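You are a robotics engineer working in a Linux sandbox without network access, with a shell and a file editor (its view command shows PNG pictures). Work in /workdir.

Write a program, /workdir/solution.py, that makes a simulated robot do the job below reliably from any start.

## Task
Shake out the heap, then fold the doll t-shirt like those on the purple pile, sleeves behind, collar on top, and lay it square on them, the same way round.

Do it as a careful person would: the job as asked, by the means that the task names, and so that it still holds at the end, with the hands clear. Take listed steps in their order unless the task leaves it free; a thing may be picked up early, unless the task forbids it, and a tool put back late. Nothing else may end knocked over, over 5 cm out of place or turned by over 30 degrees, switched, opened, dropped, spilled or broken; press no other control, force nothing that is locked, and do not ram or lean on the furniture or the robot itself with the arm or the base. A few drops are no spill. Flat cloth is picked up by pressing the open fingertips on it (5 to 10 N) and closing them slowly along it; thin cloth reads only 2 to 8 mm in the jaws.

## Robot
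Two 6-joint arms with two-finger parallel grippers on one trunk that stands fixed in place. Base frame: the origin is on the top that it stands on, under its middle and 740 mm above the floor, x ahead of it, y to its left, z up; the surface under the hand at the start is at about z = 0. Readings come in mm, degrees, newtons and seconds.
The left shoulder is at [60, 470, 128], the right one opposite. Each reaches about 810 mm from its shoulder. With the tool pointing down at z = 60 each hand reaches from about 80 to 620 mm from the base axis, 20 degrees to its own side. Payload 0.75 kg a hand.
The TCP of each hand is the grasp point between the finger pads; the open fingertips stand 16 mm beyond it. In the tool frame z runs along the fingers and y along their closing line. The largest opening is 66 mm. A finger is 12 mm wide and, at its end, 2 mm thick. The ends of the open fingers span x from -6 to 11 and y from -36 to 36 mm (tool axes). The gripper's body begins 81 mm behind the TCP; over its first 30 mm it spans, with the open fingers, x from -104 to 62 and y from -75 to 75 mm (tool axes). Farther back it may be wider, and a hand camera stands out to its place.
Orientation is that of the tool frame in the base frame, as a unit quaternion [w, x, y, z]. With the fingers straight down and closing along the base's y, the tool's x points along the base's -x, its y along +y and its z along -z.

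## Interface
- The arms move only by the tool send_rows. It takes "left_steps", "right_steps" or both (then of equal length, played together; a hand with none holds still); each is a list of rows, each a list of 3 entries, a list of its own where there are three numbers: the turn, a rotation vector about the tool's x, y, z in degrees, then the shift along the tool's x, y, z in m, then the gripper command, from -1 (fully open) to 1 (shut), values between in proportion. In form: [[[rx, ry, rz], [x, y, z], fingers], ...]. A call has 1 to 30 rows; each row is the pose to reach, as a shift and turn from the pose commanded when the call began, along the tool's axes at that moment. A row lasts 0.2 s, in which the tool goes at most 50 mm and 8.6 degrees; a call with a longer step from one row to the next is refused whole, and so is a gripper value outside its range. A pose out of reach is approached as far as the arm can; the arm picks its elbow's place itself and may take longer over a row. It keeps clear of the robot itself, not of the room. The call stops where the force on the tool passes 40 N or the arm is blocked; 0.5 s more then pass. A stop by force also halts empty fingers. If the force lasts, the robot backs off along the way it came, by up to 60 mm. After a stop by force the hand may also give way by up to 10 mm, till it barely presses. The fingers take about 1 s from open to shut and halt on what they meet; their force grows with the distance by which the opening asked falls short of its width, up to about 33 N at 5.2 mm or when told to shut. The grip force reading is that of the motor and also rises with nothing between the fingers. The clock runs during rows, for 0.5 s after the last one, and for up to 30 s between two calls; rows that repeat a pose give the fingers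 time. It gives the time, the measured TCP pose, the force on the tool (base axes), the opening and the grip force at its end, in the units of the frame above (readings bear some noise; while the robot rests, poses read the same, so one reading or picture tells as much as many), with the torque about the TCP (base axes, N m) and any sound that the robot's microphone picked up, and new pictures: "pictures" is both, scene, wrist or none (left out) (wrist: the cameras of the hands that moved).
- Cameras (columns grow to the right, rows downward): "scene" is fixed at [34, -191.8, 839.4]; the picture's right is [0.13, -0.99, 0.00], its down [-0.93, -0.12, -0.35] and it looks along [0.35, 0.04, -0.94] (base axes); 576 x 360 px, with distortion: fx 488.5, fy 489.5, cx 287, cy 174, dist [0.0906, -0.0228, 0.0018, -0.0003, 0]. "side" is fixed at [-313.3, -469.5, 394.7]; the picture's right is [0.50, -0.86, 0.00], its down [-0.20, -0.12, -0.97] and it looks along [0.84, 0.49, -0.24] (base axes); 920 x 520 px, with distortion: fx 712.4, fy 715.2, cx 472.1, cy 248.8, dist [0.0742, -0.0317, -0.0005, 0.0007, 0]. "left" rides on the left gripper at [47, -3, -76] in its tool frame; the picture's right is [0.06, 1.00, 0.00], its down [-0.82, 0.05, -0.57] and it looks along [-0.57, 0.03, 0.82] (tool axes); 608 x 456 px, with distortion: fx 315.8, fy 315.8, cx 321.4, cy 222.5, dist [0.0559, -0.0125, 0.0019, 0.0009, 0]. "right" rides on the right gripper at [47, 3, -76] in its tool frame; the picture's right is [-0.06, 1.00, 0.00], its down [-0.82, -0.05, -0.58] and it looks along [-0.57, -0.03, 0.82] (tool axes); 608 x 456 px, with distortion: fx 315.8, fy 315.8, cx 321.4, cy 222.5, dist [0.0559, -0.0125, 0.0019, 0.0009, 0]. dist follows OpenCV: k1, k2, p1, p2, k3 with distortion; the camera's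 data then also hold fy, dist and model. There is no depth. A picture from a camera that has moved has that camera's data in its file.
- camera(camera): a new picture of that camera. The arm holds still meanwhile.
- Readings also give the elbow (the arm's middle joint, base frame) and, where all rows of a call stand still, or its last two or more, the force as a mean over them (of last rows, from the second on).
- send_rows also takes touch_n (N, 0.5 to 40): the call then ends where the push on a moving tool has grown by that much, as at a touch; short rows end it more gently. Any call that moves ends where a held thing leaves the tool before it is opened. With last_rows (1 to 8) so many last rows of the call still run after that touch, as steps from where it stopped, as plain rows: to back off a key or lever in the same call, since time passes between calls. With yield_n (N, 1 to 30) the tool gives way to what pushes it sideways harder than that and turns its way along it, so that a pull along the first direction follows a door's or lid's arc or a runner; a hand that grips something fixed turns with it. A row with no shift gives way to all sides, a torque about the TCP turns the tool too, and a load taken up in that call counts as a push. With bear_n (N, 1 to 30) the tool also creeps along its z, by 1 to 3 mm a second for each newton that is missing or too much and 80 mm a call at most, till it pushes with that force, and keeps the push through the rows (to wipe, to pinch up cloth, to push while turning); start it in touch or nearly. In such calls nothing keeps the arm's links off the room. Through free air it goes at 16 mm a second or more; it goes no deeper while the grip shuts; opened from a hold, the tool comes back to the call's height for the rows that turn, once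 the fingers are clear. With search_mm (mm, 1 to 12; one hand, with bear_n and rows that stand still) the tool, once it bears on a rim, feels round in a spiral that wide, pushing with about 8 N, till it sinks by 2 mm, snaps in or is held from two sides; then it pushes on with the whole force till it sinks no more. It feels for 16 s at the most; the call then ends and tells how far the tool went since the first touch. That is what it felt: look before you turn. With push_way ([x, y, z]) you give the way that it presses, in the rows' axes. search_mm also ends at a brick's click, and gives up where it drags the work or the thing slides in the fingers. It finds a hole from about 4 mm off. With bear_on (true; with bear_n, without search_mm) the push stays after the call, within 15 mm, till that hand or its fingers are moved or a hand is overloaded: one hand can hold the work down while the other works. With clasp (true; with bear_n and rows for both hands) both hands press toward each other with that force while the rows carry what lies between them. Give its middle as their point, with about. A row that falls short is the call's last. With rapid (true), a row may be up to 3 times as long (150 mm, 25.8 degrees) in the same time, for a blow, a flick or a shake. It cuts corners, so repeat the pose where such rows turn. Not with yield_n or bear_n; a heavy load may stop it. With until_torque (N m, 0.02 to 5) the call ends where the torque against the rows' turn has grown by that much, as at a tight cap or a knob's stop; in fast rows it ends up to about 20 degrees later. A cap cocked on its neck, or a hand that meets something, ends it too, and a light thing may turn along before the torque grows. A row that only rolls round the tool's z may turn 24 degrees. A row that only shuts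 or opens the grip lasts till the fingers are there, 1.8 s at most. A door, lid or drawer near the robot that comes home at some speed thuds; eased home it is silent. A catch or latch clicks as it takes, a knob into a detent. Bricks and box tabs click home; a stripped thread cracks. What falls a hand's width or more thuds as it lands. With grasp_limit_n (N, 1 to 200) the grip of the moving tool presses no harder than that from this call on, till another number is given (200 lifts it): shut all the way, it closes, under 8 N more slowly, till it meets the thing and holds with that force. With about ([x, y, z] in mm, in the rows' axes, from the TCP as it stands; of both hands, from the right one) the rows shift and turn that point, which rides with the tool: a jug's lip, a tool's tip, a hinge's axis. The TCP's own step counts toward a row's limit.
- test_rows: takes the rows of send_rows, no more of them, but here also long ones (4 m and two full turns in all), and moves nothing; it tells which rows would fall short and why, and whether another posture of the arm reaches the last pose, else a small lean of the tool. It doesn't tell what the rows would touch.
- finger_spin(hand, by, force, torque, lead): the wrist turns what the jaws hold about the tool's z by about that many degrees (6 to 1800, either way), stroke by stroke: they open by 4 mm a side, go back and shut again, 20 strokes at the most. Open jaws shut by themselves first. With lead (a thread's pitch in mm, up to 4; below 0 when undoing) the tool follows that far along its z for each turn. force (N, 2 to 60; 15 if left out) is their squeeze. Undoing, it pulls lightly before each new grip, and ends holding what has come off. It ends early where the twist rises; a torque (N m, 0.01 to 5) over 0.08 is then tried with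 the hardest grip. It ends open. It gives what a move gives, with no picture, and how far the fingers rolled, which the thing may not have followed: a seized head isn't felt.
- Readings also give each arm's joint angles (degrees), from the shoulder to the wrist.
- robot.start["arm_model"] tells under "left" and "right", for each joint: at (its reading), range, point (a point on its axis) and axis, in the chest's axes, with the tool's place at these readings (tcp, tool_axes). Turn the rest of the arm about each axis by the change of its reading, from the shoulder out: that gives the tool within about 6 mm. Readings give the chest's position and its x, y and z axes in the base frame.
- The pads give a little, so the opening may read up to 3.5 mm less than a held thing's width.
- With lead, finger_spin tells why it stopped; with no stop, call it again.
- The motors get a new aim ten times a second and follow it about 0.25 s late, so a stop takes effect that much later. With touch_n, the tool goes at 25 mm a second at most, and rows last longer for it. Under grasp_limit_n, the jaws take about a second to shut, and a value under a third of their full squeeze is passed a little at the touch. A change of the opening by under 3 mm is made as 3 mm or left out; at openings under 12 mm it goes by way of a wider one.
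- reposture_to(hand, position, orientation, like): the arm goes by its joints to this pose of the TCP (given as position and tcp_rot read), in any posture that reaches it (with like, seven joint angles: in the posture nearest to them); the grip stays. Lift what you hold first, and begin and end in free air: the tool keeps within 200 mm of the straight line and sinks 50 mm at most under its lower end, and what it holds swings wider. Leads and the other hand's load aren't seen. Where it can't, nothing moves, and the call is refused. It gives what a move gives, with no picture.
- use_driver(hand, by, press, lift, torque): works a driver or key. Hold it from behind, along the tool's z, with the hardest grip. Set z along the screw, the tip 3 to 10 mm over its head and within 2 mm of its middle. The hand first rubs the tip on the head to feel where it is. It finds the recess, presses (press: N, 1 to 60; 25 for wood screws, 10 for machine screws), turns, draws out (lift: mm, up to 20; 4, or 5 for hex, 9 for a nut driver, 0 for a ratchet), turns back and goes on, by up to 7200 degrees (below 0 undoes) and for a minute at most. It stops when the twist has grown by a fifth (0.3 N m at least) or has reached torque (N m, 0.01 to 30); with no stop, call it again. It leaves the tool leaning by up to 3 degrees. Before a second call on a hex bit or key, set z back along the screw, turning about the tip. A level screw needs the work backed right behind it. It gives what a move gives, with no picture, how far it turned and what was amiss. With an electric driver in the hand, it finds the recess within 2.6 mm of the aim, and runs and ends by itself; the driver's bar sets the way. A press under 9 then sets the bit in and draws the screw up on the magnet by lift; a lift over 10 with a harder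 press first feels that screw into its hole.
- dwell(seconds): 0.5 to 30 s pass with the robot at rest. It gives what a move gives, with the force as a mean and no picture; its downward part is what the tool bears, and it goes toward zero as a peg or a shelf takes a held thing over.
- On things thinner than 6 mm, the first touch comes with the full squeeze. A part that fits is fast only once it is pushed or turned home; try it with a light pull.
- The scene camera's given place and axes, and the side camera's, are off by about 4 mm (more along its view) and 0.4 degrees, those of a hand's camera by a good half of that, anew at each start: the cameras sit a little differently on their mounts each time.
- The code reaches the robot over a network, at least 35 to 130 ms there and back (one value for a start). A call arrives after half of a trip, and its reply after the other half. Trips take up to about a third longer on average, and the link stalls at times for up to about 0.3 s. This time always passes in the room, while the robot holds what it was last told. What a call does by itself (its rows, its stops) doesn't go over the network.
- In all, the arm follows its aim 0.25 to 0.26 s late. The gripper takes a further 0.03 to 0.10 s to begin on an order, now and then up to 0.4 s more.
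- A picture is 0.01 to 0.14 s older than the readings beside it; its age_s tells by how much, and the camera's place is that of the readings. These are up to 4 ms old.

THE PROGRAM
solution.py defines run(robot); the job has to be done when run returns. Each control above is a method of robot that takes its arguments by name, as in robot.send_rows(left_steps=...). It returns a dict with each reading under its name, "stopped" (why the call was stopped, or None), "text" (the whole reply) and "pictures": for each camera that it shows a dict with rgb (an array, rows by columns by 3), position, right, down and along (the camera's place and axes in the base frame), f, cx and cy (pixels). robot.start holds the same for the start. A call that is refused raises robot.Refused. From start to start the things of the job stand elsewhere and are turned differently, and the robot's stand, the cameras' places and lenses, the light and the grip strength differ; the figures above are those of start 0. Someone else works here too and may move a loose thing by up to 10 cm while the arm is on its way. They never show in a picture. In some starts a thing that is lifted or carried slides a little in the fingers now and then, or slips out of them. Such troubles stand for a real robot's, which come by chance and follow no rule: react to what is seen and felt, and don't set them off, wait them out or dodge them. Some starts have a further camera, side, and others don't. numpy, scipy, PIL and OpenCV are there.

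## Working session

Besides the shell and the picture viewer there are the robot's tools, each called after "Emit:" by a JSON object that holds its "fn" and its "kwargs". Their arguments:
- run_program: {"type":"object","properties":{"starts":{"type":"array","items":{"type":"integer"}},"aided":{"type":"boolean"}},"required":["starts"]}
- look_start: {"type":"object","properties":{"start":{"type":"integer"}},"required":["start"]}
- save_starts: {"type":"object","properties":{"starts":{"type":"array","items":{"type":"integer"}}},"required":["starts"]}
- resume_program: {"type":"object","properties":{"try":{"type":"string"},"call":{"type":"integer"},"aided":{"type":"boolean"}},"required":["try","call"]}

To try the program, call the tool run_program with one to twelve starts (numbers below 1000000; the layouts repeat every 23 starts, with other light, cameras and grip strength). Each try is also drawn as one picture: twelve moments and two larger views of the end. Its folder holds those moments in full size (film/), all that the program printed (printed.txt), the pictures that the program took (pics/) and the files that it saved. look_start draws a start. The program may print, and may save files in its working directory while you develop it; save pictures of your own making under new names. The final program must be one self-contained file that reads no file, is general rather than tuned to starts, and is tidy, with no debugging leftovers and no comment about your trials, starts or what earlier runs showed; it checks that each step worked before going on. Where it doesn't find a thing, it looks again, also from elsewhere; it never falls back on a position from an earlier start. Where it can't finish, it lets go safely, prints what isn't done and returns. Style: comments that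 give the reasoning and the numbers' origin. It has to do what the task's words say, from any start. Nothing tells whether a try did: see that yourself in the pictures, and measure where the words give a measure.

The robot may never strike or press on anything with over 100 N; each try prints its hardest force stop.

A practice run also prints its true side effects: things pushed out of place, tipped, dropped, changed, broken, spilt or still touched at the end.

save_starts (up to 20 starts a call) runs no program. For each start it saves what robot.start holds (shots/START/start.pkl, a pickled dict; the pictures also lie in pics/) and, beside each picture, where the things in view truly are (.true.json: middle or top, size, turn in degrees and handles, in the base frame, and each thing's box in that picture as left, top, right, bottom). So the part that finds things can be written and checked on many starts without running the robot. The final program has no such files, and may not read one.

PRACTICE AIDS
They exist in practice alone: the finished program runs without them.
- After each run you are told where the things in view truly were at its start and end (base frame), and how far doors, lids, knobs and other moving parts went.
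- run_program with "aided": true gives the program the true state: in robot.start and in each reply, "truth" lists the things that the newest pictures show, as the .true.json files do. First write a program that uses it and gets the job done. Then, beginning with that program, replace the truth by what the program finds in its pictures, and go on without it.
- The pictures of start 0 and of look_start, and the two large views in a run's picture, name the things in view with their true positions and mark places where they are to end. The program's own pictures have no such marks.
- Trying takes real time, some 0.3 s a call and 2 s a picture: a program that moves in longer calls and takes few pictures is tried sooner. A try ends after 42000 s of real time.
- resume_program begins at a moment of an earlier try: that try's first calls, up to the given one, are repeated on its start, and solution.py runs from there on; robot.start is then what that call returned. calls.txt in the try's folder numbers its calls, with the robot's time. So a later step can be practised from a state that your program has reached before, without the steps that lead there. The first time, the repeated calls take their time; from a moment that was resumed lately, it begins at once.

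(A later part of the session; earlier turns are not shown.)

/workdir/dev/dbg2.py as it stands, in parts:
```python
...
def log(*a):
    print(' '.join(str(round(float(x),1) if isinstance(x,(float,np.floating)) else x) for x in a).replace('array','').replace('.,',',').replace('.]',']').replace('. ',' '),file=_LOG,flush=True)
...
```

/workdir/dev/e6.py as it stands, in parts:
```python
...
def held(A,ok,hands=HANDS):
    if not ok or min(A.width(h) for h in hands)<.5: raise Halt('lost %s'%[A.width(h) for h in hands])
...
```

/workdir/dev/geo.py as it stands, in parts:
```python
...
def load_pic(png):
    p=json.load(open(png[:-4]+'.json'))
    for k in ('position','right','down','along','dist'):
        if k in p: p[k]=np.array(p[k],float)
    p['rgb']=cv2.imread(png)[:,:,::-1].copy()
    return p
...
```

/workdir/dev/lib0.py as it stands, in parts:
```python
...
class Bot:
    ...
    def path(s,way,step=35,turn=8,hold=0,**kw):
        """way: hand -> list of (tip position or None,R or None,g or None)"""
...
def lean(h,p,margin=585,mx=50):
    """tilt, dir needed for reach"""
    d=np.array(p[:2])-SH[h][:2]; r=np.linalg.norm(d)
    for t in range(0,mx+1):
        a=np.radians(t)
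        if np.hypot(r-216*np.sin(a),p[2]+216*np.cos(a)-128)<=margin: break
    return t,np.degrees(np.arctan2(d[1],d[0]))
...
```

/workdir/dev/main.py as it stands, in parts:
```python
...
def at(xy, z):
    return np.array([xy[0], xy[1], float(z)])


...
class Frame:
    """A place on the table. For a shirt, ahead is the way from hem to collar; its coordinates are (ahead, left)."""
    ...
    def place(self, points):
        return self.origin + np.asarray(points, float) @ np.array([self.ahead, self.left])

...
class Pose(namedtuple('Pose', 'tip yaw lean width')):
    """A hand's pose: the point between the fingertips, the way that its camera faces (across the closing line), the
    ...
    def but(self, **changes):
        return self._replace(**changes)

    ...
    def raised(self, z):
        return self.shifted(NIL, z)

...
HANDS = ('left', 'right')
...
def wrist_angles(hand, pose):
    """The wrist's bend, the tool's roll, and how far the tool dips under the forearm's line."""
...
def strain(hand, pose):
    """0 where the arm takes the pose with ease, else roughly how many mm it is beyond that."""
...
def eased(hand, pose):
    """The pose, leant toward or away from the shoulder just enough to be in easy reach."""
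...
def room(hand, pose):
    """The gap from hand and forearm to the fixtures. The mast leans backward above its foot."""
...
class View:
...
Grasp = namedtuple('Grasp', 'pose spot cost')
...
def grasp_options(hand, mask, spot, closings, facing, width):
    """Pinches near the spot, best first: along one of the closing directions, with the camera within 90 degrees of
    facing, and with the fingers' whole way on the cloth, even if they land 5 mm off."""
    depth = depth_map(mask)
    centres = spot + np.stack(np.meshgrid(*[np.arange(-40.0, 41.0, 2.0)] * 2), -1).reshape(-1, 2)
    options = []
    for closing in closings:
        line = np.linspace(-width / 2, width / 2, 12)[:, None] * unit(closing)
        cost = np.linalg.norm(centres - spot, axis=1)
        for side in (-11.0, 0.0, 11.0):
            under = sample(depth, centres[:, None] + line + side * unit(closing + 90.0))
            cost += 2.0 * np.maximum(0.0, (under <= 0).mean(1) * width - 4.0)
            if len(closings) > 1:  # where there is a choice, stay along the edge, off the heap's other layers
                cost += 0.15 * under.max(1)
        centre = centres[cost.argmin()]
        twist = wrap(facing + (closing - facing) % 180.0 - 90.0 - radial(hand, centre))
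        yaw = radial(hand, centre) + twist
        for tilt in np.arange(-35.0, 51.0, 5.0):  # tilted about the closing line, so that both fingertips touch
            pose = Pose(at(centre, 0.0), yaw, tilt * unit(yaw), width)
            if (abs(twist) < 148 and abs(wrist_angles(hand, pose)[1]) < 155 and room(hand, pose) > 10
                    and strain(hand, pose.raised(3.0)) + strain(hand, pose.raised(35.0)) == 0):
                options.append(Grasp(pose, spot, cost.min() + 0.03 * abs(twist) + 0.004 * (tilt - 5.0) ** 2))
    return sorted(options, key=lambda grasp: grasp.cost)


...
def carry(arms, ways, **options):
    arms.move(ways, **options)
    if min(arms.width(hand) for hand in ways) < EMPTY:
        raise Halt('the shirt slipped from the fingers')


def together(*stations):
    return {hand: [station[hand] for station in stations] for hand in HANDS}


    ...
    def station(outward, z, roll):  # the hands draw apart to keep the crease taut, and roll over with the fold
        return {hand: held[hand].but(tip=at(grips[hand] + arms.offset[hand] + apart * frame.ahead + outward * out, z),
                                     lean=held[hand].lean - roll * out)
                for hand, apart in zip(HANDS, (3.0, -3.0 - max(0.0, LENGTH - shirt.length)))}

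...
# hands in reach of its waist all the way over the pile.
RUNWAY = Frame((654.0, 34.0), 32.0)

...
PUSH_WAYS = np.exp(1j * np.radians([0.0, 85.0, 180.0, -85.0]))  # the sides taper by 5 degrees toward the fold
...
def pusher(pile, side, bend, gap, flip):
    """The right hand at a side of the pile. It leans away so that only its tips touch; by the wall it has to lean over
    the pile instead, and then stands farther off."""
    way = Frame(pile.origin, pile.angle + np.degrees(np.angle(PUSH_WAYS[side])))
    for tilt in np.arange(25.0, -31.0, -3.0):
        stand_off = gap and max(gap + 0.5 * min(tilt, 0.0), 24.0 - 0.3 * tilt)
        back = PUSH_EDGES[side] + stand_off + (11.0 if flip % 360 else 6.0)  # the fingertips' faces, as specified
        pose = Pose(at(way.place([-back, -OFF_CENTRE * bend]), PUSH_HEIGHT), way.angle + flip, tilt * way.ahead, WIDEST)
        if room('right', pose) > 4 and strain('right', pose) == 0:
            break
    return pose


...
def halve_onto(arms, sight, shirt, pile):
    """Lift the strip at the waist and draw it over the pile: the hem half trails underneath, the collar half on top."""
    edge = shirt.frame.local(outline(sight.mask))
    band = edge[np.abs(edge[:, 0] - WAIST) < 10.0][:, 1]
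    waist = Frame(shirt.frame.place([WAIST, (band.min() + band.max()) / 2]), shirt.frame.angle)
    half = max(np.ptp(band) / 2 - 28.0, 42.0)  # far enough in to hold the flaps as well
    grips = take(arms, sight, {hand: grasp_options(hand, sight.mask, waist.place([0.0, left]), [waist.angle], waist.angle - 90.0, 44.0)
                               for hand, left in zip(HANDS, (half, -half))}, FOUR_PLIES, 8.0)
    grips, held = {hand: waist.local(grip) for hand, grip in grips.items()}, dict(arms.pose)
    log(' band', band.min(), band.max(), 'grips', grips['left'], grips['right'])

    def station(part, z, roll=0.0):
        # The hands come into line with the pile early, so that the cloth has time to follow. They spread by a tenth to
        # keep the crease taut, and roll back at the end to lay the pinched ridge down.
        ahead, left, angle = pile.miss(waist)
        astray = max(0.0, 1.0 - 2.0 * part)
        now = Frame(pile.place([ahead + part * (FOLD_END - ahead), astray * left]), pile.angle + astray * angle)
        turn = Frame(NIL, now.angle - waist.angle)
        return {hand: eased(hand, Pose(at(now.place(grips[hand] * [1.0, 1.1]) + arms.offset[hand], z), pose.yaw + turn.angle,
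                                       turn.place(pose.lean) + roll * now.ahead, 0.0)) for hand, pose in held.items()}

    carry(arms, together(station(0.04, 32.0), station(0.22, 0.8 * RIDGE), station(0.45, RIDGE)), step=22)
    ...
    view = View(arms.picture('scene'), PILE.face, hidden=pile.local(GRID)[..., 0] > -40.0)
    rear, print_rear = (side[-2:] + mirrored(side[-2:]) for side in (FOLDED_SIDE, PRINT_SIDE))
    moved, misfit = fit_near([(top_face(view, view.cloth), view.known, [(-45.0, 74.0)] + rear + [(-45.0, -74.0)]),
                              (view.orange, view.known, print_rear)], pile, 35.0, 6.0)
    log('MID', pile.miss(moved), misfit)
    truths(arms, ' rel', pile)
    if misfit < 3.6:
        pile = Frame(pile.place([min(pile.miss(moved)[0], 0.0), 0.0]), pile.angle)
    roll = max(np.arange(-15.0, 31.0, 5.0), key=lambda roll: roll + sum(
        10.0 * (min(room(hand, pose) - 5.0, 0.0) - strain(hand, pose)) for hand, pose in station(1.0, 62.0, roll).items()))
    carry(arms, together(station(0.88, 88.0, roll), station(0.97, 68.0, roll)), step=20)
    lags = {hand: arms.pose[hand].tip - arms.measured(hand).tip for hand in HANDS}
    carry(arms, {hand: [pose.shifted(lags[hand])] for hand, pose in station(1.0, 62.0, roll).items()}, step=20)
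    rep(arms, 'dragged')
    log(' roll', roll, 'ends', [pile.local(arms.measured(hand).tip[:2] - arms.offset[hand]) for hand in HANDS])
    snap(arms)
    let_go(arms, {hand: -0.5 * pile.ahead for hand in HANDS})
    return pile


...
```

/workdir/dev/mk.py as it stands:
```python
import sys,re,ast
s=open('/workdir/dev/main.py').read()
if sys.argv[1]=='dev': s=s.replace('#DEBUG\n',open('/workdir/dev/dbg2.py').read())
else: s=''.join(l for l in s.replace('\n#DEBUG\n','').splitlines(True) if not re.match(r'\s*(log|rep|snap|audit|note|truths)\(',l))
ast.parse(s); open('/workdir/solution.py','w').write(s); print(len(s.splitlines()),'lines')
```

```bash
cd /workdir && cat > dev/t5.py <<'E'
import sys; sys.path.insert(0,'/workdir/dev')
from fake import *
F=S['Frame']; P=S['Pose']; u=S['unit']; at=S['at']; st=S['strain']; room=S['room']
for th in (10,15,20,25,30,35,40):
  o=f'{th}: '
  for cx in (645,660):
   for cy in (-50,-25,0,25,45):
    R0=F((cx,cy),th); w=F(R0.place([-183,0]),th); e=F(R0.place([-340-114-72,0]),th)
    L=P(at(w.place([0,47]),35),th-90,35*u(th-90),44); R=P(at(w.place([0,-47]),35),th-90,20*u(th+90),44)
    best=-99
    for roll in range(-15,41,5):
        ps={h:S['eased'](h,p.but(tip=at(e.place([0,b]),62),lean=p.lean+roll*u(th))) for h,p,b in (('left',L,52),('right',R,-52))}
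        if all(room(h,p)>5 and st(h,p)==0 for h,p in ps.items()): best=max(best,min(p.lean@u(th) for p in ps.values()))
    o+=f'({cx},{cy}) {st("left",L):.0f}/{st("right",R):.0f} r{best:.0f} | '
  print(o)
E
python3 dev/t5.py
```

```text
10: (645,-50) 0/0 r-10 | (645,-25) 0/0 r-10 | (645,0) 0/0 r-10 | (645,25) 0/0 r-5 | (645,45) 0/0 r0 | (660,-50) 0/0 r0 | (660,-25) 0/0 r-5 | (660,0) 0/0 r-5 | (660,25) 0/0 r0 | (660,45) 0/0 r5 | 
15: (645,-50) 0/0 r0 | (645,-25) 0/0 r5 | (645,0) 0/0 r-5 | (645,25) 0/0 r-10 | (645,45) 0/0 r-10 | (660,-50) 0/0 r4 | (660,-25) 0/0 r5 | (660,0) 0/0 r-0 | (660,25) 0/0 r-5 | (660,45) 0/0 r-5 | 
20: (645,-50) 0/0 r-3 | (645,-25) 0/0 r1 | (645,0) 0/0 r5 | (645,25) 0/0 r5 | (645,45) 0/0 r0 | (660,-50) 0/0 r1 | (660,-25) 0/0 r5 | (660,0) 0/0 r10 | (660,25) 0/0 r5 | (660,45) 0/4 r10 | 
25: (645,-50) 0/0 r3 | (645,-25) 0/0 r3 | (645,0) 0/0 r5 | (645,25) 0/0 r10 | (645,45) 0/0 r5 | (660,-50) 0/0 r8 | (660,-25) 0/0 r7 | (660,0) 0/0 r10 | (660,25) 0/0 r13 | (660,45) 0/14 r10 | 
30: (645,-50) 0/0 r-3 | (645,-25) 0/0 r4 | (645,0) 0/0 r7 | (645,25) 0/0 r10 | (645,45) 0/7 r10 | (660,-50) 8/0 r0 | (660,-25) 0/0 r8 | (660,0) 0/0 r12 | (660,25) 0/9 r14 | (660,45) 0/57 r15 | 
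35: (645,-50) 28/0 r-99 | (645,-25) 0/0 r-99 | (645,0) 0/0 r-1 | (645,25) 0/8 r7 | (645,45) 0/43 r10 | (660,-50) 74/0 r-99 | (660,-25) 0/0 r-99 | (660,0) 0/9 r-1 | (660,25) 0/64 r7 | (660,45) 0/88 r14 | 
40: (645,-50) 98/0 r-99 | (645,-25) 15/0 r-99 | (645,0) 0/9 r-99 | (645,25) 0/61 r-18 | (645,45) 0/87 r-3 | (660,-50) 107/2 r-99 | (660,-25) 49/16 r-99 | (660,0) 0/79 r-99 | (660,25) 0/91 r-21 | (660,45) 0/101 r-4 | 
```

```bash
cd /workdir && python3 - <<'E'
s=open('dev/main.py').read()
def rep(a,b):
    global s
    assert s.count(a)==1,a
    s=s.replace(a,b)
rep("RUNWAY = Frame((654.0, 34.0), 32.0)","RUNWAY = Frame((656.0, 12.0), 27.0)")
rep('''            if (abs(twist) < 148 and abs(wrist_angles(hand, pose)[1]) < 155 and room(hand, pose) > 10
                    and strain(hand, pose.raised(3.0)) + strain(hand, pose.raised(35.0)) == 0):
                options.append(Grasp(pose, spot, cost.min() + 0.03 * abs(twist) + 0.004 * (tilt - 5.0) ** 2))''','''            excess = strain(hand, pose.raised(3.0))  # up to 20 is eased by a lean of 5 degrees, which a pinch bears
            if abs(twist) < 148 and abs(wrist_angles(hand, pose)[1]) < 155 and room(hand, pose) > 10 and excess < 20:
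                options.append(Grasp(pose, spot, cost.min() + 0.03 * abs(twist) + 0.004 * (tilt - 5.0) ** 2 + excess))''')
rep('''    def station(part, z, roll=0.0):
        # The hands come into line with the pile early, so that the cloth has time to follow. They spread by a tenth to
        # keep the crease taut, and roll back at the end to lay the pinched ridge down.
''','''    def station(part, z, most=0.0):
        # The hands come into line with the pile early, so that the cloth has time to follow. They spread by a tenth to
        # keep the crease taut, and roll back as far as the mast allows, to lay the pinched ridge down.
''')
rep('''        return {hand: eased(hand, Pose(at(now.place(grips[hand] * [1.0, 1.1]) + arms.offset[hand], z), pose.yaw + turn.angle,
                                       turn.place(pose.lean) + roll * now.ahead, 0.0)) for hand, pose in held.items()}
''','''        poses = {}
        for hand, pose in held.items():
            tip = at(now.place(grips[hand] * [1.0, 1.1]) + arms.offset[hand], z)
            rolled = [eased(hand, Pose(tip, pose.yaw + turn.angle, turn.place(pose.lean) + roll * now.ahead, 0.0))
                      for roll in np.arange(most, -25.0, -4.0)]
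            poses[hand] = next((pose for pose in rolled if room(hand, pose) > 5 and strain(hand, pose) == 0), rolled[-1])
        return poses
''')
rep('''    roll = max(np.arange(-15.0, 31.0, 5.0), key=lambda roll: roll + sum(
        10.0 * (min(room(hand, pose) - 5.0, 0.0) - strain(hand, pose)) for hand, pose in station(1.0, 62.0, roll).items()))
    carry(arms, together(station(0.88, 88.0, roll), station(0.97, 68.0, roll)), step=20)
''','''    carry(arms, together(station(0.88, 88.0, 16.0), station(0.97, 68.0, 24.0)), step=20)
''')
rep("station(1.0, 62.0, roll).items()}","station(1.0, 62.0, 24.0).items()}")
rep("log(' roll', roll, 'ends'","log(' roll', [round(p.lean @ pile.ahead) for p in arms.pose.values()], 'ends'")
open('dev/main.py','w').write(s)
E
cat > dev/dryall.sh <<'E'
seq 0 22 | xargs -P 2 -n 12 python3 /workdir/dev/dry.py q 2>&1 | awk '/^==/{printf "\n%s %s:",$2,$3;next}{printf "|%s",$0}' | sed -E 's/ +/ /g; s/plan [0-9.]+ //g; s/, /,/g; s/ends \[[^|]*//; s/BROUGHT[^|]*/B/g; s/(\([0-9],[0-9-]+,[0-9-]+\)),\([^]]*\]/\1/g; s/[][]//g; s/\| /|/g' | cut -c1-260
E
python3 dev/mk.py dev && sh dev/dryall.sh; python3 dev/dry.py v 1 | grep -E "grasp|band|dragged" | tail -3
```

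```text
1024 lines

12 184:|(1,280,20)|B|roll 14,26 |(3,188,-36)|(3,95,16)|B
13 185:|(1,192,28)|(1,160,-34)|B|roll 0,20 |(3,349,2)|B
14 210:|(2,136,20)|(1,228,30)|B|roll 8,10 |(1,82,12)|(3,155,11)|(3,274,-81)|B
15 181:|(1,204,26)|B|roll 19,25 |(3,120,-29)|(3,87,7)|B
16 210:|NEAR 13.8 315 -45 19  462 -138 97|(2,97,29)|ROLL right 157.2  512 -469 63 153.0 -22 11|ROLL right 158.4  512 -469 16 153.0 -22 11|ROLL right 165.1  435 -411 8 167.7 -24 5|ROLL right 179.3  384 -383 8 -170.1 -25 -1|ROLL right 171.9  402 -382 8 -177.6 -2
17 182:|(1,153,42)|(1,98,-10)|B|roll 16,10 |(3,242,-33)|B
18 199:|(1,178,52)|(1,119,-34)|B|roll 16,13 |(3,150,13)|(3,136,-30)|B
19 182:|(1,136,20)|(1,210,-20)|B|roll 8,9 |(3,342,-3)|B
20 207:|(2,97,22)|ROLL right 156.6  499 -406 63 160.0 -23 9|ROLL right 157.8  499 -406 16 160.0 -23 9|ROLL right 162.2  418 -363 8 171.0 -25 4|ROLL right 178.1  369 -342 8 -162.8 -25 -1|ROLL right 166.9  386 -341 8 -178.0 -25 -1|ROLL right 179.0  391 -355 117 
21 222:|ROOM right -0.4  133 -159 37 69.9 46 -6|(2,97,22)|ROLL right 156.8  522 -405 63 161.0 -24 8|ROLL right 158.0  522 -405 16 161.0 -24 8|ROLL right 163.1  440 -364 8 172.0 -25 3|ROLL right 176.8  390 -344 8 -161.8 -25 -1|ROLL right 168.2  407 -343 8 -177.
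22 183:|(1,239,-2)|B|roll 4,16 |(3,125,-14)|(3,113,19)|B
0 197:|NEAR 19.7 329 -48 19  472 -150 99|(1,136,-10)|(1,161,14)|B|roll 8,11 |(3,162,-36)|(3,137,32)|B
1 198:|(2,115,17)|(1,257,30)|B|roll 8,11 |(3,115,17)|(3,219,-64)|B
2 193:|(1,153,-2)|(1,100,19)|B|roll 8,14 |(3,136,-41)|(3,112,20)|B
3 183:|(1,263,18)|B|roll 12,15 |(3,166,-33)|(3,96,13)|B
4 182:|NEAR 19.3 253 -87 19  396 -195 83|(1,181,50)|(1,99,-5)|B|roll 16,25 |(3,275,-38)|B
5 183:|(1,192,45)|(1,82,-16)|B|roll 4,16 |(3,266,-21)|B
6 196:|ROOM right -1.8  134 -157 37 67.2 45 -8|(2,97,7)|(1,206,40)|B|roll 15,24 |(3,97,7)|(3,172,-52)|B
7 184:|(1,136,20)|(1,145,-25)|B|roll 8,7 |(3,280,14)|B
8 195:|(2,97,0)|(1,249,45)|B|roll 15,11 |(3,82,6)|(3,212,-44)|B
9 178:|(1,136,20)|(1,100,-16)|B|roll 8,16 |(3,237,-13)|B
10 200:|(2,115,17)|(1,290,32)|B|roll 0,14 |(3,115,17)|(3,246,-68)|B
11 198:|(2,115,17)|(1,255,32)|B|roll 8,9 |(3,97,22)|(3,222,-55)|B
 grasp [('left', ([475, -25]), -64, ([ 18, -36])), ('right', ([ 519, -113]), -64, ([-2,  4]))]
 band -77.0 77.8 grips [ 2 55] [  0 -50]
dragged t=158.2 | l [ 165 -168   69] e=[0 0 7] w=3 | r [ 206 -275   69] e=[0 0 7] w=3
```

```bash
cd /workdir && python3 - <<'E'
s=open('dev/main.py').read()
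def rep(a,b):
    global s
    assert s.count(a)==1,a
    s=s.replace(a,b)
rep('''    way = Frame(pile.origin, pile.angle + np.degrees(np.angle(PUSH_WAYS[side])))
''','''    angle = pile.angle + np.degrees(np.angle(PUSH_WAYS[side]))
    way = Frame(pile.origin, angle)
''')
rep("way.angle + flip, tilt","angle + flip, tilt")
rep('''    half = max(np.ptp(band) / 2 - 28.0, 42.0)  # far enough in to hold the flaps as well
''','''    # The pinches are far enough in to hold the flaps as well. The left hand leans, and touches with its outer corner.
    half = max(np.ptp(band) / 2, 68.0)
''')
rep("zip(HANDS, (half, -half))","zip(HANDS, (half - 31.0, 24.0 - half))")
open('dev/main.py','w').write(s)
E
python3 dev/mk.py dev && sh dev/dryall.sh | grep -E "ROLL|HALT|STRAIN|Not|Error"; python3 - <<'E'
import sys,glob; sys.path.insert(0,'/workdir/dev')
from fake import S; from geo import *
F=S['Frame']; V=S['View']
print([ (f.origin,round(f.angle),round(m,1)) for f,m in S['fit_pile'](V(load_pic('/workdir/runs/031_start15/pics/085_right.png'),33.),S['PILE'])])
# self-template check on run 031: learn at LAID, fit at the end
class A:
    def __init__(s,p): s.p=p
    def picture(s,c): return s.p
S['park']=lambda *a,**k:None
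import re
for s in (25,112,103,134):
    d=f'/workdir/runs/031_start{s}/'; L=open(d+'log.txt').read().split('\n'); k=[i for i,l in enumerate(L) if l.startswith('BROUGHT')][0]
    p=[float(x) for x in re.findall(r'-?\d+\.?\d*',[l for l in L[:k] if l.startswith('PILE [')][-1])]; pile=F(p[:2],p[2])
    n=int(sorted(glob.glob(d+'pics/*_side.png'))[5][-12:-9]); look=S['learn_look'](A(load_pic(d+f'pics/{n-1:03d}_scene.png')),pile)
    fs=[f for f in sorted(glob.glob(d+'pics/*_scene.png')+glob.glob(d+'pics/*_right.png')) if int(f.split('/')[-1][:3])>=n-1]
    print(s,pile.origin,pile.angle,[(f.origin.astype(int).tolist(),round(f.angle),round(m,1)) for g in fs for f,m in sorted(S['fit_pile'](V(load_pic(g),60.),look),key=lambda x:x[1])[:1]])
E
```

```text
1026 lines
[(array([ 269., -400.]), 13, 2.8)]
25 [ 227. -115.] 18.0 [([227, -115], 17, 2.2), ([179, -131], 28, 2.5), ([143, -150], 43, 2.8), ([109, -187], 59, 2.9), ([95, -213], 69, 3.1), ([68, -204], 65, 5.4), ([282, -426], 3, 2.9)]
112 [ 218. -125.] 12.0 [([217, -125], 12, 2.5), ([225, -307], -26, 2.1), ([373, -375], -25, 2.7)]
103 [ 233. -127.] 28.0 [([232, -126], 29, 2.4), ([333, -54], 44, 2.9), ([439, -470], -10, 4.1), ([411, -459], -4, 3.6)]
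134 [ 208. -125.] 20.0 [([208, -124], 20, 2.3), ([341, -320], 48, 2.9), ([436, -449], 34, 5.0)]
```

Emit:
{"fn": "run_program", "kwargs": {"starts": [15,103,110,113,114,115,116,118,119,121,122,125], "aided": true}}

```text
start 15: the program ran to its end; ended at 219 s after 115 calls; force stops 0; side effects: none; picture: runs/032_start15/film.png
truly, at the start (base frame, mm): purple doll t-shirt middle [316.0, -135.0, 21.0], its own corners (two of the hem, then the upper outer ends) [[288.0, -232.0, 2.0], [329.0, -199.0, 21.0], [432.0, -175.0, 3.0], [247.0, -63.0, 1.0]], the middle of its top edge [407.0, -131.0, 8.0], 27% lying open; folded doll t-shirt middle [336.0, -401.0, 30.0], turned -84.0 degrees; scrap tray middle [235.0, 200.0, 11.0], turned -86.0 degrees; folded doll t-shirt middle [346.0, -393.0, 10.0], turned -86.0 degrees; blue eye middle [314.0, 317.0, 64.0], turned -90.0 degrees; eye clamp middle [301.0, 335.0, 58.0], turned -90.0 degrees; blue eye middle [314.0, 353.0, 64.0], turned -90.0 degrees
truly, at the end (base frame, mm): purple doll t-shirt middle [328.0, -380.0, 53.0], its own corners (two of the hem, then the upper outer ends) [[364.0, -316.0, 46.0], [380.0, -419.0, 47.0], [374.0, -340.0, 41.0], [386.0, -397.0, 46.0]], the middle of its top edge [433.0, -365.0, 32.0], 30% lying open; blue eye middle [314.0, 353.0, 64.0], turned -90.0 degrees; eye clamp middle [301.0, 335.0, 58.0], turned -90.0 degrees; blue eye middle [314.0, 317.0, 64.0], turned -90.0 degrees; scrap tray middle [235.0, 200.0, 11.0], turned -86.0 degrees; leaflet middle [589.0, 335.0, 133.0], turned -90.0 degrees; folded doll t-shirt middle [336.0, -382.0, 30.0], turned -78.0 degrees; folded doll t-shirt middle [342.0, -367.0, 10.0], turned -80.0 degrees

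start 103: the program ran to its end; ended at 288 s after 133 calls; force stops 0; side effects: none; picture: runs/032_start103/film.png
truly, at the start (base frame, mm): purple doll t-shirt middle [390.0, -195.0, 21.0], its own corners (two of the hem, then the upper outer ends) [[303.0, -243.0, 2.0], [355.0, -249.0, 21.0], [445.0, -305.0, 3.0], [393.0, -95.0, 1.0]], the middle of its top edge [459.0, -256.0, 8.0], 26% lying open; scrap tray middle [285.0, 200.0, 11.0], turned -86.0 degrees; folded doll t-shirt middle [390.0, -464.0, 30.0], turned -111.0 degrees; folded doll t-shirt middle [399.0, -469.0, 10.0], turned -114.0 degrees
truly, at the end (base frame, mm): purple doll t-shirt middle [391.0, -454.0, 54.0], its own corners (two of the hem, then the upper outer ends) [[461.0, -422.0, 49.0], [447.0, -508.0, 46.0], [440.0, -439.0, 47.0], [425.0, -479.0, 51.0]], the middle of its top edge [488.0, -463.0, 40.0], 29% lying open; blue eye middle [364.0, 317.0, 64.0], turned -90.0 degrees; scrap tray middle [285.0, 200.0, 11.0], turned -86.0 degrees; folded doll t-shirt middle [396.0, -453.0, 30.0], turned -101.0 degrees; folded doll t-shirt middle [413.0, -451.0, 10.0], turned -99.0 degrees; leaflet middle [639.0, 335.0, 133.0], turned -90.0 degrees

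start 110: the program ran to its end; ended at 206 s after 104 calls; force stops 0; side effects: none; picture: runs/032_start110/film.png
truly, at the start (base frame, mm): purple doll t-shirt middle [368.0, -197.0, 21.0], its own corners (two of the hem, then the upper outer ends) [[308.0, -277.0, 2.0], [358.0, -261.0, 21.0], [463.0, -275.0, 3.0], [329.0, -105.0, 1.0]], the middle of its top edge [455.0, -224.0, 8.0], 26% lying open; blue eye middle [314.0, 353.0, 64.0], turned -90.0 degrees; blue eye middle [314.0, 317.0, 64.0], turned -90.0 degrees; leaflet middle [589.0, 335.0, 133.0], turned -90.0 degrees; folded doll t-shirt middle [418.0, -426.0, 30.0], turned -80.0 degrees; folded doll t-shirt middle [427.0, -415.0, 10.0], turned -83.0 degrees; scrap tray middle [235.0, 200.0, 11.0], turned -86.0 degrees
truly, at the end (base frame, mm): purple doll t-shirt middle [400.0, -413.0, 51.0], its own corners (two of the hem, then the upper outer ends) [[412.0, -328.0, 48.0], [466.0, -433.0, 49.0], [463.0, -393.0, 45.0], [457.0, -406.0, 53.0]], the middle of its top edge [491.0, -379.0, 33.0], 33% lying open; blue eye middle [314.0, 353.0, 64.0], turned -90.0 degrees; blue eye middle [314.0, 317.0, 64.0], turned -90.0 degrees; scrap tray middle [235.0, 200.0, 11.0], turned -86.0 degrees; leaflet middle [589.0, 335.0, 133.0], turned -90.0 degrees; folded doll t-shirt middle [398.0, -412.0, 30.0], turned -76.0 degrees; folded doll t-shirt middle [404.0, -404.0, 10.0], turned -75.0 degrees

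start 113: the program ran to its end; ended at 222 s after 113 calls; force stops 0; side effects: none; picture: runs/032_start113/film.png
truly, at the start (base frame, mm): purple doll t-shirt middle [416.0, -178.0, 21.0], its own corners (two of the hem, then the upper outer ends) [[341.0, -246.0, 2.0], [394.0, -240.0, 21.0], [494.0, -273.0, 3.0], [395.0, -81.0, 1.0]], the middle of its top edge [496.0, -222.0, 8.0], 27% lying open; folded doll t-shirt middle [393.0, -378.0, 30.0], turned -109.0 degrees; folded doll t-shirt middle [401.0, -383.0, 10.0], turned -112.0 degrees; scrap tray middle [285.0, 200.0, 11.0], turned -86.0 degrees; blue eye middle [364.0, 353.0, 64.0], turned -90.0 degrees
truly, at the end (base frame, mm): purple doll t-shirt middle [383.0, -362.0, 51.0], its own corners (two of the hem, then the upper outer ends) [[447.0, -289.0, 47.0], [433.0, -383.0, 50.0], [450.0, -368.0, 42.0], [417.0, -403.0, 60.0]], the middle of its top edge [475.0, -389.0, 29.0], 32% lying open; blue eye middle [364.0, 353.0, 64.0], turned -90.0 degrees; blue eye middle [364.0, 317.0, 64.0], turned -90.0 degrees; scrap tray middle [285.0, 200.0, 11.0], turned -86.0 degrees; leaflet middle [639.0, 335.0, 133.0], turned -90.0 degrees; folded doll t-shirt middle [379.0, -365.0, 30.0], turned -106.0 degrees; folded doll t-shirt middle [389.0, -381.0, 10.0], turned -105.0 degrees

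start 114: the program ran to its end; ended at 208 s after 95 calls; force stops 0; side effects: none; picture: runs/032_start114/film.png
truly, at the start (base frame, mm): purple doll t-shirt middle [342.0, -105.0, 21.0], its own corners (two of the hem, then the upper outer ends) [[256.0, -156.0, 2.0], [309.0, -160.0, 21.0], [400.0, -213.0, 3.0], [342.0, -5.0, 1.0]], the middle of its top edge [412.0, -164.0, 8.0], 26% lying open; blue eye middle [314.0, 353.0, 64.0], turned -90.0 degrees; blue eye middle [314.0, 317.0, 64.0], turned -90.0 degrees; leaflet middle [589.0, 335.0, 133.0], turned -90.0 degrees; folded doll t-shirt middle [307.0, -406.0, 30.0], turned -66.0 degrees; folded doll t-shirt middle [313.0, -394.0, 10.0], turned -69.0 degrees; scrap tray middle [235.0, 200.0, 11.0], turned -86.0 degrees
truly, at the end (base frame, mm): purple doll t-shirt middle [287.0, -404.0, 53.0], its own corners (two of the hem, then the upper outer ends) [[344.0, -294.0, 49.0], [358.0, -444.0, 43.0], [335.0, -373.0, 47.0], [331.0, -429.0, 58.0]], the middle of its top edge [368.0, -370.0, 42.0], 29% lying open; blue eye middle [314.0, 353.0, 64.0], turned -90.0 degrees; blue eye middle [314.0, 317.0, 64.0], turned -90.0 degrees; scrap tray middle [235.0, 200.0, 11.0], turned -86.0 degrees; leaflet middle [589.0, 335.0, 133.0], turned -90.0 degrees; folded doll t-shirt middle [290.0, -386.0, 30.0], turned -68.0 degrees; folded doll t-shirt middle [296.0, -381.0, 10.0], turned -68.0 degrees

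start 115: the program ran to its end; ended at 219 s after 109 calls; force stops 0; side effects: none; picture: runs/032_start115/film.png
truly, at the start (base frame, mm): purple doll t-shirt middle [400.0, -124.0, 21.0], its own corners (two of the hem, then the upper outer ends) [[365.0, -219.0, 2.0], [409.0, -189.0, 21.0], [513.0, -172.0, 3.0], [336.0, -48.0, 1.0]], the middle of its top edge [491.0, -126.0, 8.0], 26% lying open; folded doll t-shirt middle [313.0, -485.0, 30.0], turned -68.0 degrees; blue eye middle [314.0, 353.0, 64.0], turned -90.0 degrees; folded doll t-shirt middle [319.0, -473.0, 10.0], turned -70.0 degrees; blue eye middle [314.0, 317.0, 64.0], turned -90.0 degrees; leaflet middle [589.0, 335.0, 133.0], turned -90.0 degrees; scrap tray middle [235.0, 200.0, 11.0], turned -86.0 degrees
truly, at the end (base frame, mm): purple doll t-shirt middle [296.0, -483.0, 53.0], its own corners (two of the hem, then the upper outer ends) [[357.0, -394.0, 46.0], [353.0, -492.0, 50.0], [323.0, -454.0, 46.0], [346.0, -513.0, 57.0]], the middle of its top edge [392.0, -489.0, 42.0], 30% lying open; blue eye middle [314.0, 353.0, 64.0], turned -90.0 degrees; blue eye middle [314.0, 317.0, 64.0], turned -90.0 degrees; scrap tray middle [235.0, 200.0, 11.0], turned -86.0 degrees; leaflet middle [589.0, 335.0, 133.0], turned -90.0 degrees; folded doll t-shirt middle [308.0, -472.0, 30.0], turned -83.0 degrees; folded doll t-shirt middle [313.0, -467.0, 10.0], turned -83.0 degrees

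start 116: the program ran to its end; ended at 310 s after 140 calls; force stops 0; side effects: doll pile was pushed out of place; picture: runs/032_start116/film.png
truly, at the start (base frame, mm): purple doll t-shirt middle [340.0, -197.0, 21.0], its own corners (two of the hem, then the upper outer ends) [[264.0, -264.0, 2.0], [317.0, -258.0, 21.0], [416.0, -293.0, 3.0], [320.0, -99.0, 1.0]], the middle of its top edge [419.0, -242.0, 8.0], 27% lying open; scrap tray middle [235.0, 200.0, 11.0], turned -86.0 degrees; folded doll t-shirt middle [398.0, -467.0, 30.0], turned -112.0 degrees; folded doll t-shirt middle [406.0, -472.0, 10.0], turned -114.0 degrees
truly, at the end (base frame, mm): purple doll t-shirt middle [303.0, -271.0, 54.0], its own corners (two of the hem, then the upper outer ends) [[324.0, -186.0, 42.0], [363.0, -260.0, 50.0], [324.0, -252.0, 50.0], [313.0, -199.0, 50.0]], the middle of its top edge [382.0, -222.0, 40.0], 28% lying open; blue eye middle [314.0, 317.0, 64.0], turned -90.0 degrees; folded doll t-shirt middle [299.0, -269.0, 30.0], turned -41.0 degrees; scrap tray middle [235.0, 200.0, 11.0], turned -86.0 degrees; folded doll t-shirt middle [307.0, -259.0, 10.0], turned -47.0 degrees; leaflet middle [589.0, 335.0, 133.0], turned -90.0 degrees
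Not done: the pile could not be pushed into place

start 118: the program ran to its end; ended at 325 s after 162 calls; force stops 1, the hardest at 40 N; side effects: none; picture: runs/032_start118/film.png
truly, at the start (base frame, mm): purple doll t-shirt middle [383.0, -135.0, 21.0], its own corners (two of the hem, then the upper outer ends) [[299.0, -189.0, 2.0], [351.0, -192.0, 21.0], [444.0, -242.0, 3.0], [380.0, -35.0, 1.0]], the middle of its top edge [455.0, -192.0, 8.0], 27% lying open; blue eye middle [314.0, 353.0, 64.0], turned -90.0 degrees; blue eye middle [314.0, 317.0, 64.0], turned -90.0 degrees; leaflet middle [589.0, 335.0, 133.0], turned -90.0 degrees; folded doll t-shirt middle [301.0, -444.0, 30.0], turned -82.0 degrees; folded doll t-shirt middle [311.0, -435.0, 10.0], turned -85.0 degrees; scrap tray middle [235.0, 200.0, 11.0], turned -86.0 degrees
truly, at the end (base frame, mm): purple doll t-shirt middle [270.0, -402.0, 54.0], its own corners (two of the hem, then the upper outer ends) [[343.0, -318.0, 39.0], [337.0, -431.0, 48.0], [313.0, -391.0, 46.0], [308.0, -442.0, 59.0]], the middle of its top edge [357.0, -410.0, 42.0], 29% lying open; blue eye middle [314.0, 317.0, 64.0], turned -90.0 degrees; folded doll t-shirt middle [274.0, -405.0, 30.0], turned -85.0 degrees; folded doll t-shirt middle [293.0, -393.0, 10.0], turned -84.0 degrees; scrap tray middle [235.0, 200.0, 11.0], turned -86.0 degrees; leaflet middle [589.0, 335.0, 133.0], turned -90.0 degrees
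Not done: the pile could not be pushed into place

start 119: the program ran to its end; ended at 199 s after 94 calls; force stops 0; side effects: none; picture: runs/032_start119/film.png
truly, at the start (base frame, mm): purple doll t-shirt middle [297.0, -161.0, 21.0], its own corners (two of the hem, then the upper outer ends) [[255.0, -252.0, 2.0], [301.0, -226.0, 21.0], [406.0, -218.0, 3.0], [240.0, -79.0, 1.0]], the middle of its top edge [388.0, -170.0, 8.0], 26% lying open; scrap tray middle [235.0, 200.0, 11.0], turned -86.0 degrees; blue eye middle [314.0, 317.0, 64.0], turned -90.0 degrees; folded doll t-shirt middle [339.0, -481.0, 30.0], turned -104.0 degrees; folded doll t-shirt middle [348.0, -487.0, 10.0], turned -107.0 degrees
truly, at the end (base frame, mm): purple doll t-shirt middle [341.0, -468.0, 52.0], its own corners (two of the hem, then the upper outer ends) [[402.0, -406.0, 43.0], [387.0, -523.0, 49.0], [396.0, -457.0, 42.0], [381.0, -506.0, 62.0]], the middle of its top edge [429.0, -471.0, 22.0], 29% lying open; blue eye middle [314.0, 353.0, 64.0], turned -90.0 degrees; blue eye middle [314.0, 317.0, 64.0], turned -90.0 degrees; scrap tray middle [235.0, 200.0, 11.0], turned -86.0 degrees; leaflet middle [589.0, 335.0, 133.0], turned -90.0 degrees; folded doll t-shirt middle [309.0, -454.0, 30.0], turned -93.0 degrees; folded doll t-shirt middle [347.0, -443.0, 10.0], turned -90.0 degrees

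start 121: the program ran to its end; ended at 231 s after 115 calls; force stops 0; side effects: none; picture: runs/032_start121/film.png
truly, at the start (base frame, mm): purple doll t-shirt middle [358.0, -202.0, 21.0], its own corners (two of the hem, then the upper outer ends) [[282.0, -268.0, 2.0], [335.0, -263.0, 21.0], [434.0, -298.0, 3.0], [339.0, -104.0, 1.0]], the middle of its top edge [437.0, -247.0, 8.0], 27% lying open; blue eye middle [314.0, 353.0, 64.0], turned -90.0 degrees; blue eye middle [314.0, 317.0, 64.0], turned -90.0 degrees; folded doll t-shirt middle [392.0, -431.0, 30.0], turned -105.0 degrees; leaflet middle [589.0, 335.0, 133.0], turned -90.0 degrees; folded doll t-shirt middle [400.0, -438.0, 10.0], turned -108.0 degrees; scrap tray middle [235.0, 200.0, 11.0], turned -86.0 degrees
truly, at the end (base frame, mm): purple doll t-shirt middle [385.0, -430.0, 52.0], its own corners (two of the hem, then the upper outer ends) [[471.0, -396.0, 46.0], [419.0, -514.0, 41.0], [444.0, -436.0, 46.0], [421.0, -464.0, 50.0]], the middle of its top edge [475.0, -446.0, 39.0], 29% lying open; blue eye middle [314.0, 317.0, 64.0], turned -90.0 degrees; scrap tray middle [235.0, 200.0, 11.0], turned -86.0 degrees; leaflet middle [589.0, 335.0, 133.0], turned -90.0 degrees; folded doll t-shirt middle [387.0, -418.0, 30.0], turned -103.0 degrees; folded doll t-shirt middle [399.0, -429.0, 10.0], turned -100.0 degrees

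start 122: the program ran to its end; ended at 218 s after 104 calls; force stops 1, the hardest at 40 N; side effects: none; picture: runs/032_start122/film.png
truly, at the start (base frame, mm): purple doll t-shirt middle [397.0, -196.0, 21.0], its own corners (two of the hem, then the upper outer ends) [[328.0, -270.0, 2.0], [380.0, -259.0, 21.0], [482.0, -285.0, 3.0], [368.0, -101.0, 1.0]], the middle of its top edge [480.0, -234.0, 8.0], 26% lying open; folded doll t-shirt middle [437.0, -415.0, 30.0], turned -52.0 degrees; folded doll t-shirt middle [439.0, -409.0, 10.0], turned -54.0 degrees; scrap tray middle [235.0, 200.0, 11.0], turned -86.0 degrees
truly, at the end (base frame, mm): purple doll t-shirt middle [447.0, -434.0, 54.0], its own corners (two of the hem, then the upper outer ends) [[452.0, -345.0, 48.0], [522.0, -425.0, 48.0], [464.0, -387.0, 52.0], [495.0, -427.0, 53.0]], the middle of its top edge [520.0, -371.0, 41.0], 30% lying open; blue eye middle [314.0, 353.0, 64.0], turned -90.0 degrees; blue eye middle [314.0, 317.0, 64.0], turned -90.0 degrees; scrap tray middle [235.0, 200.0, 11.0], turned -86.0 degrees; leaflet middle [589.0, 335.0, 133.0], turned -90.0 degrees; folded doll t-shirt middle [448.0, -424.0, 30.0], turned -46.0 degrees; folded doll t-shirt middle [434.0, -406.0, 10.0], turned -52.0 degrees

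start 125: the program ran to its end; ended at 307 s after 151 calls; force stops 1, the hardest at 40 N; side effects: doll pile was pushed out of place; picture: runs/032_start125/film.png
truly, at the start (base frame, mm): purple doll t-shirt middle [326.0, -125.0, 21.0], its own corners (two of the hem, then the upper outer ends) [[254.0, -195.0, 2.0], [306.0, -187.0, 21.0], [407.0, -218.0, 3.0], [302.0, -28.0, 1.0]], the middle of its top edge [407.0, -166.0, 8.0], 27% lying open; blue eye middle [314.0, 353.0, 64.0], turned -90.0 degrees; blue eye middle [314.0, 317.0, 64.0], turned -90.0 degrees; leaflet middle [589.0, 335.0, 133.0], turned -90.0 degrees; folded doll t-shirt middle [377.0, -479.0, 30.0], turned -112.0 degrees; folded doll t-shirt middle [385.0, -483.0, 10.0], turned -115.0 degrees; scrap tray middle [235.0, 200.0, 11.0], turned -86.0 degrees
truly, at the end (base frame, mm): purple doll t-shirt middle [211.0, -239.0, 50.0], its own corners (two of the hem, then the upper outer ends) [[168.0, -150.0, 50.0], [283.0, -197.0, 23.0], [198.0, -190.0, 53.0], [246.0, -202.0, 53.0]], the middle of its top edge [226.0, -150.0, 36.0], 29% lying open; blue eye middle [314.0, 353.0, 64.0], turned -90.0 degrees; blue eye middle [314.0, 317.0, 64.0], turned -90.0 degrees; scrap tray middle [235.0, 200.0, 11.0], turned -86.0 degrees; leaflet middle [589.0, 335.0, 133.0], turned -90.0 degrees; folded doll t-shirt middle [189.0, -243.0, 30.0], turned -3.0 degrees; folded doll t-shirt middle [150.0, -240.0, 10.0], turned 12.0 degrees
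Not done: the pile could not be pushed into place
```

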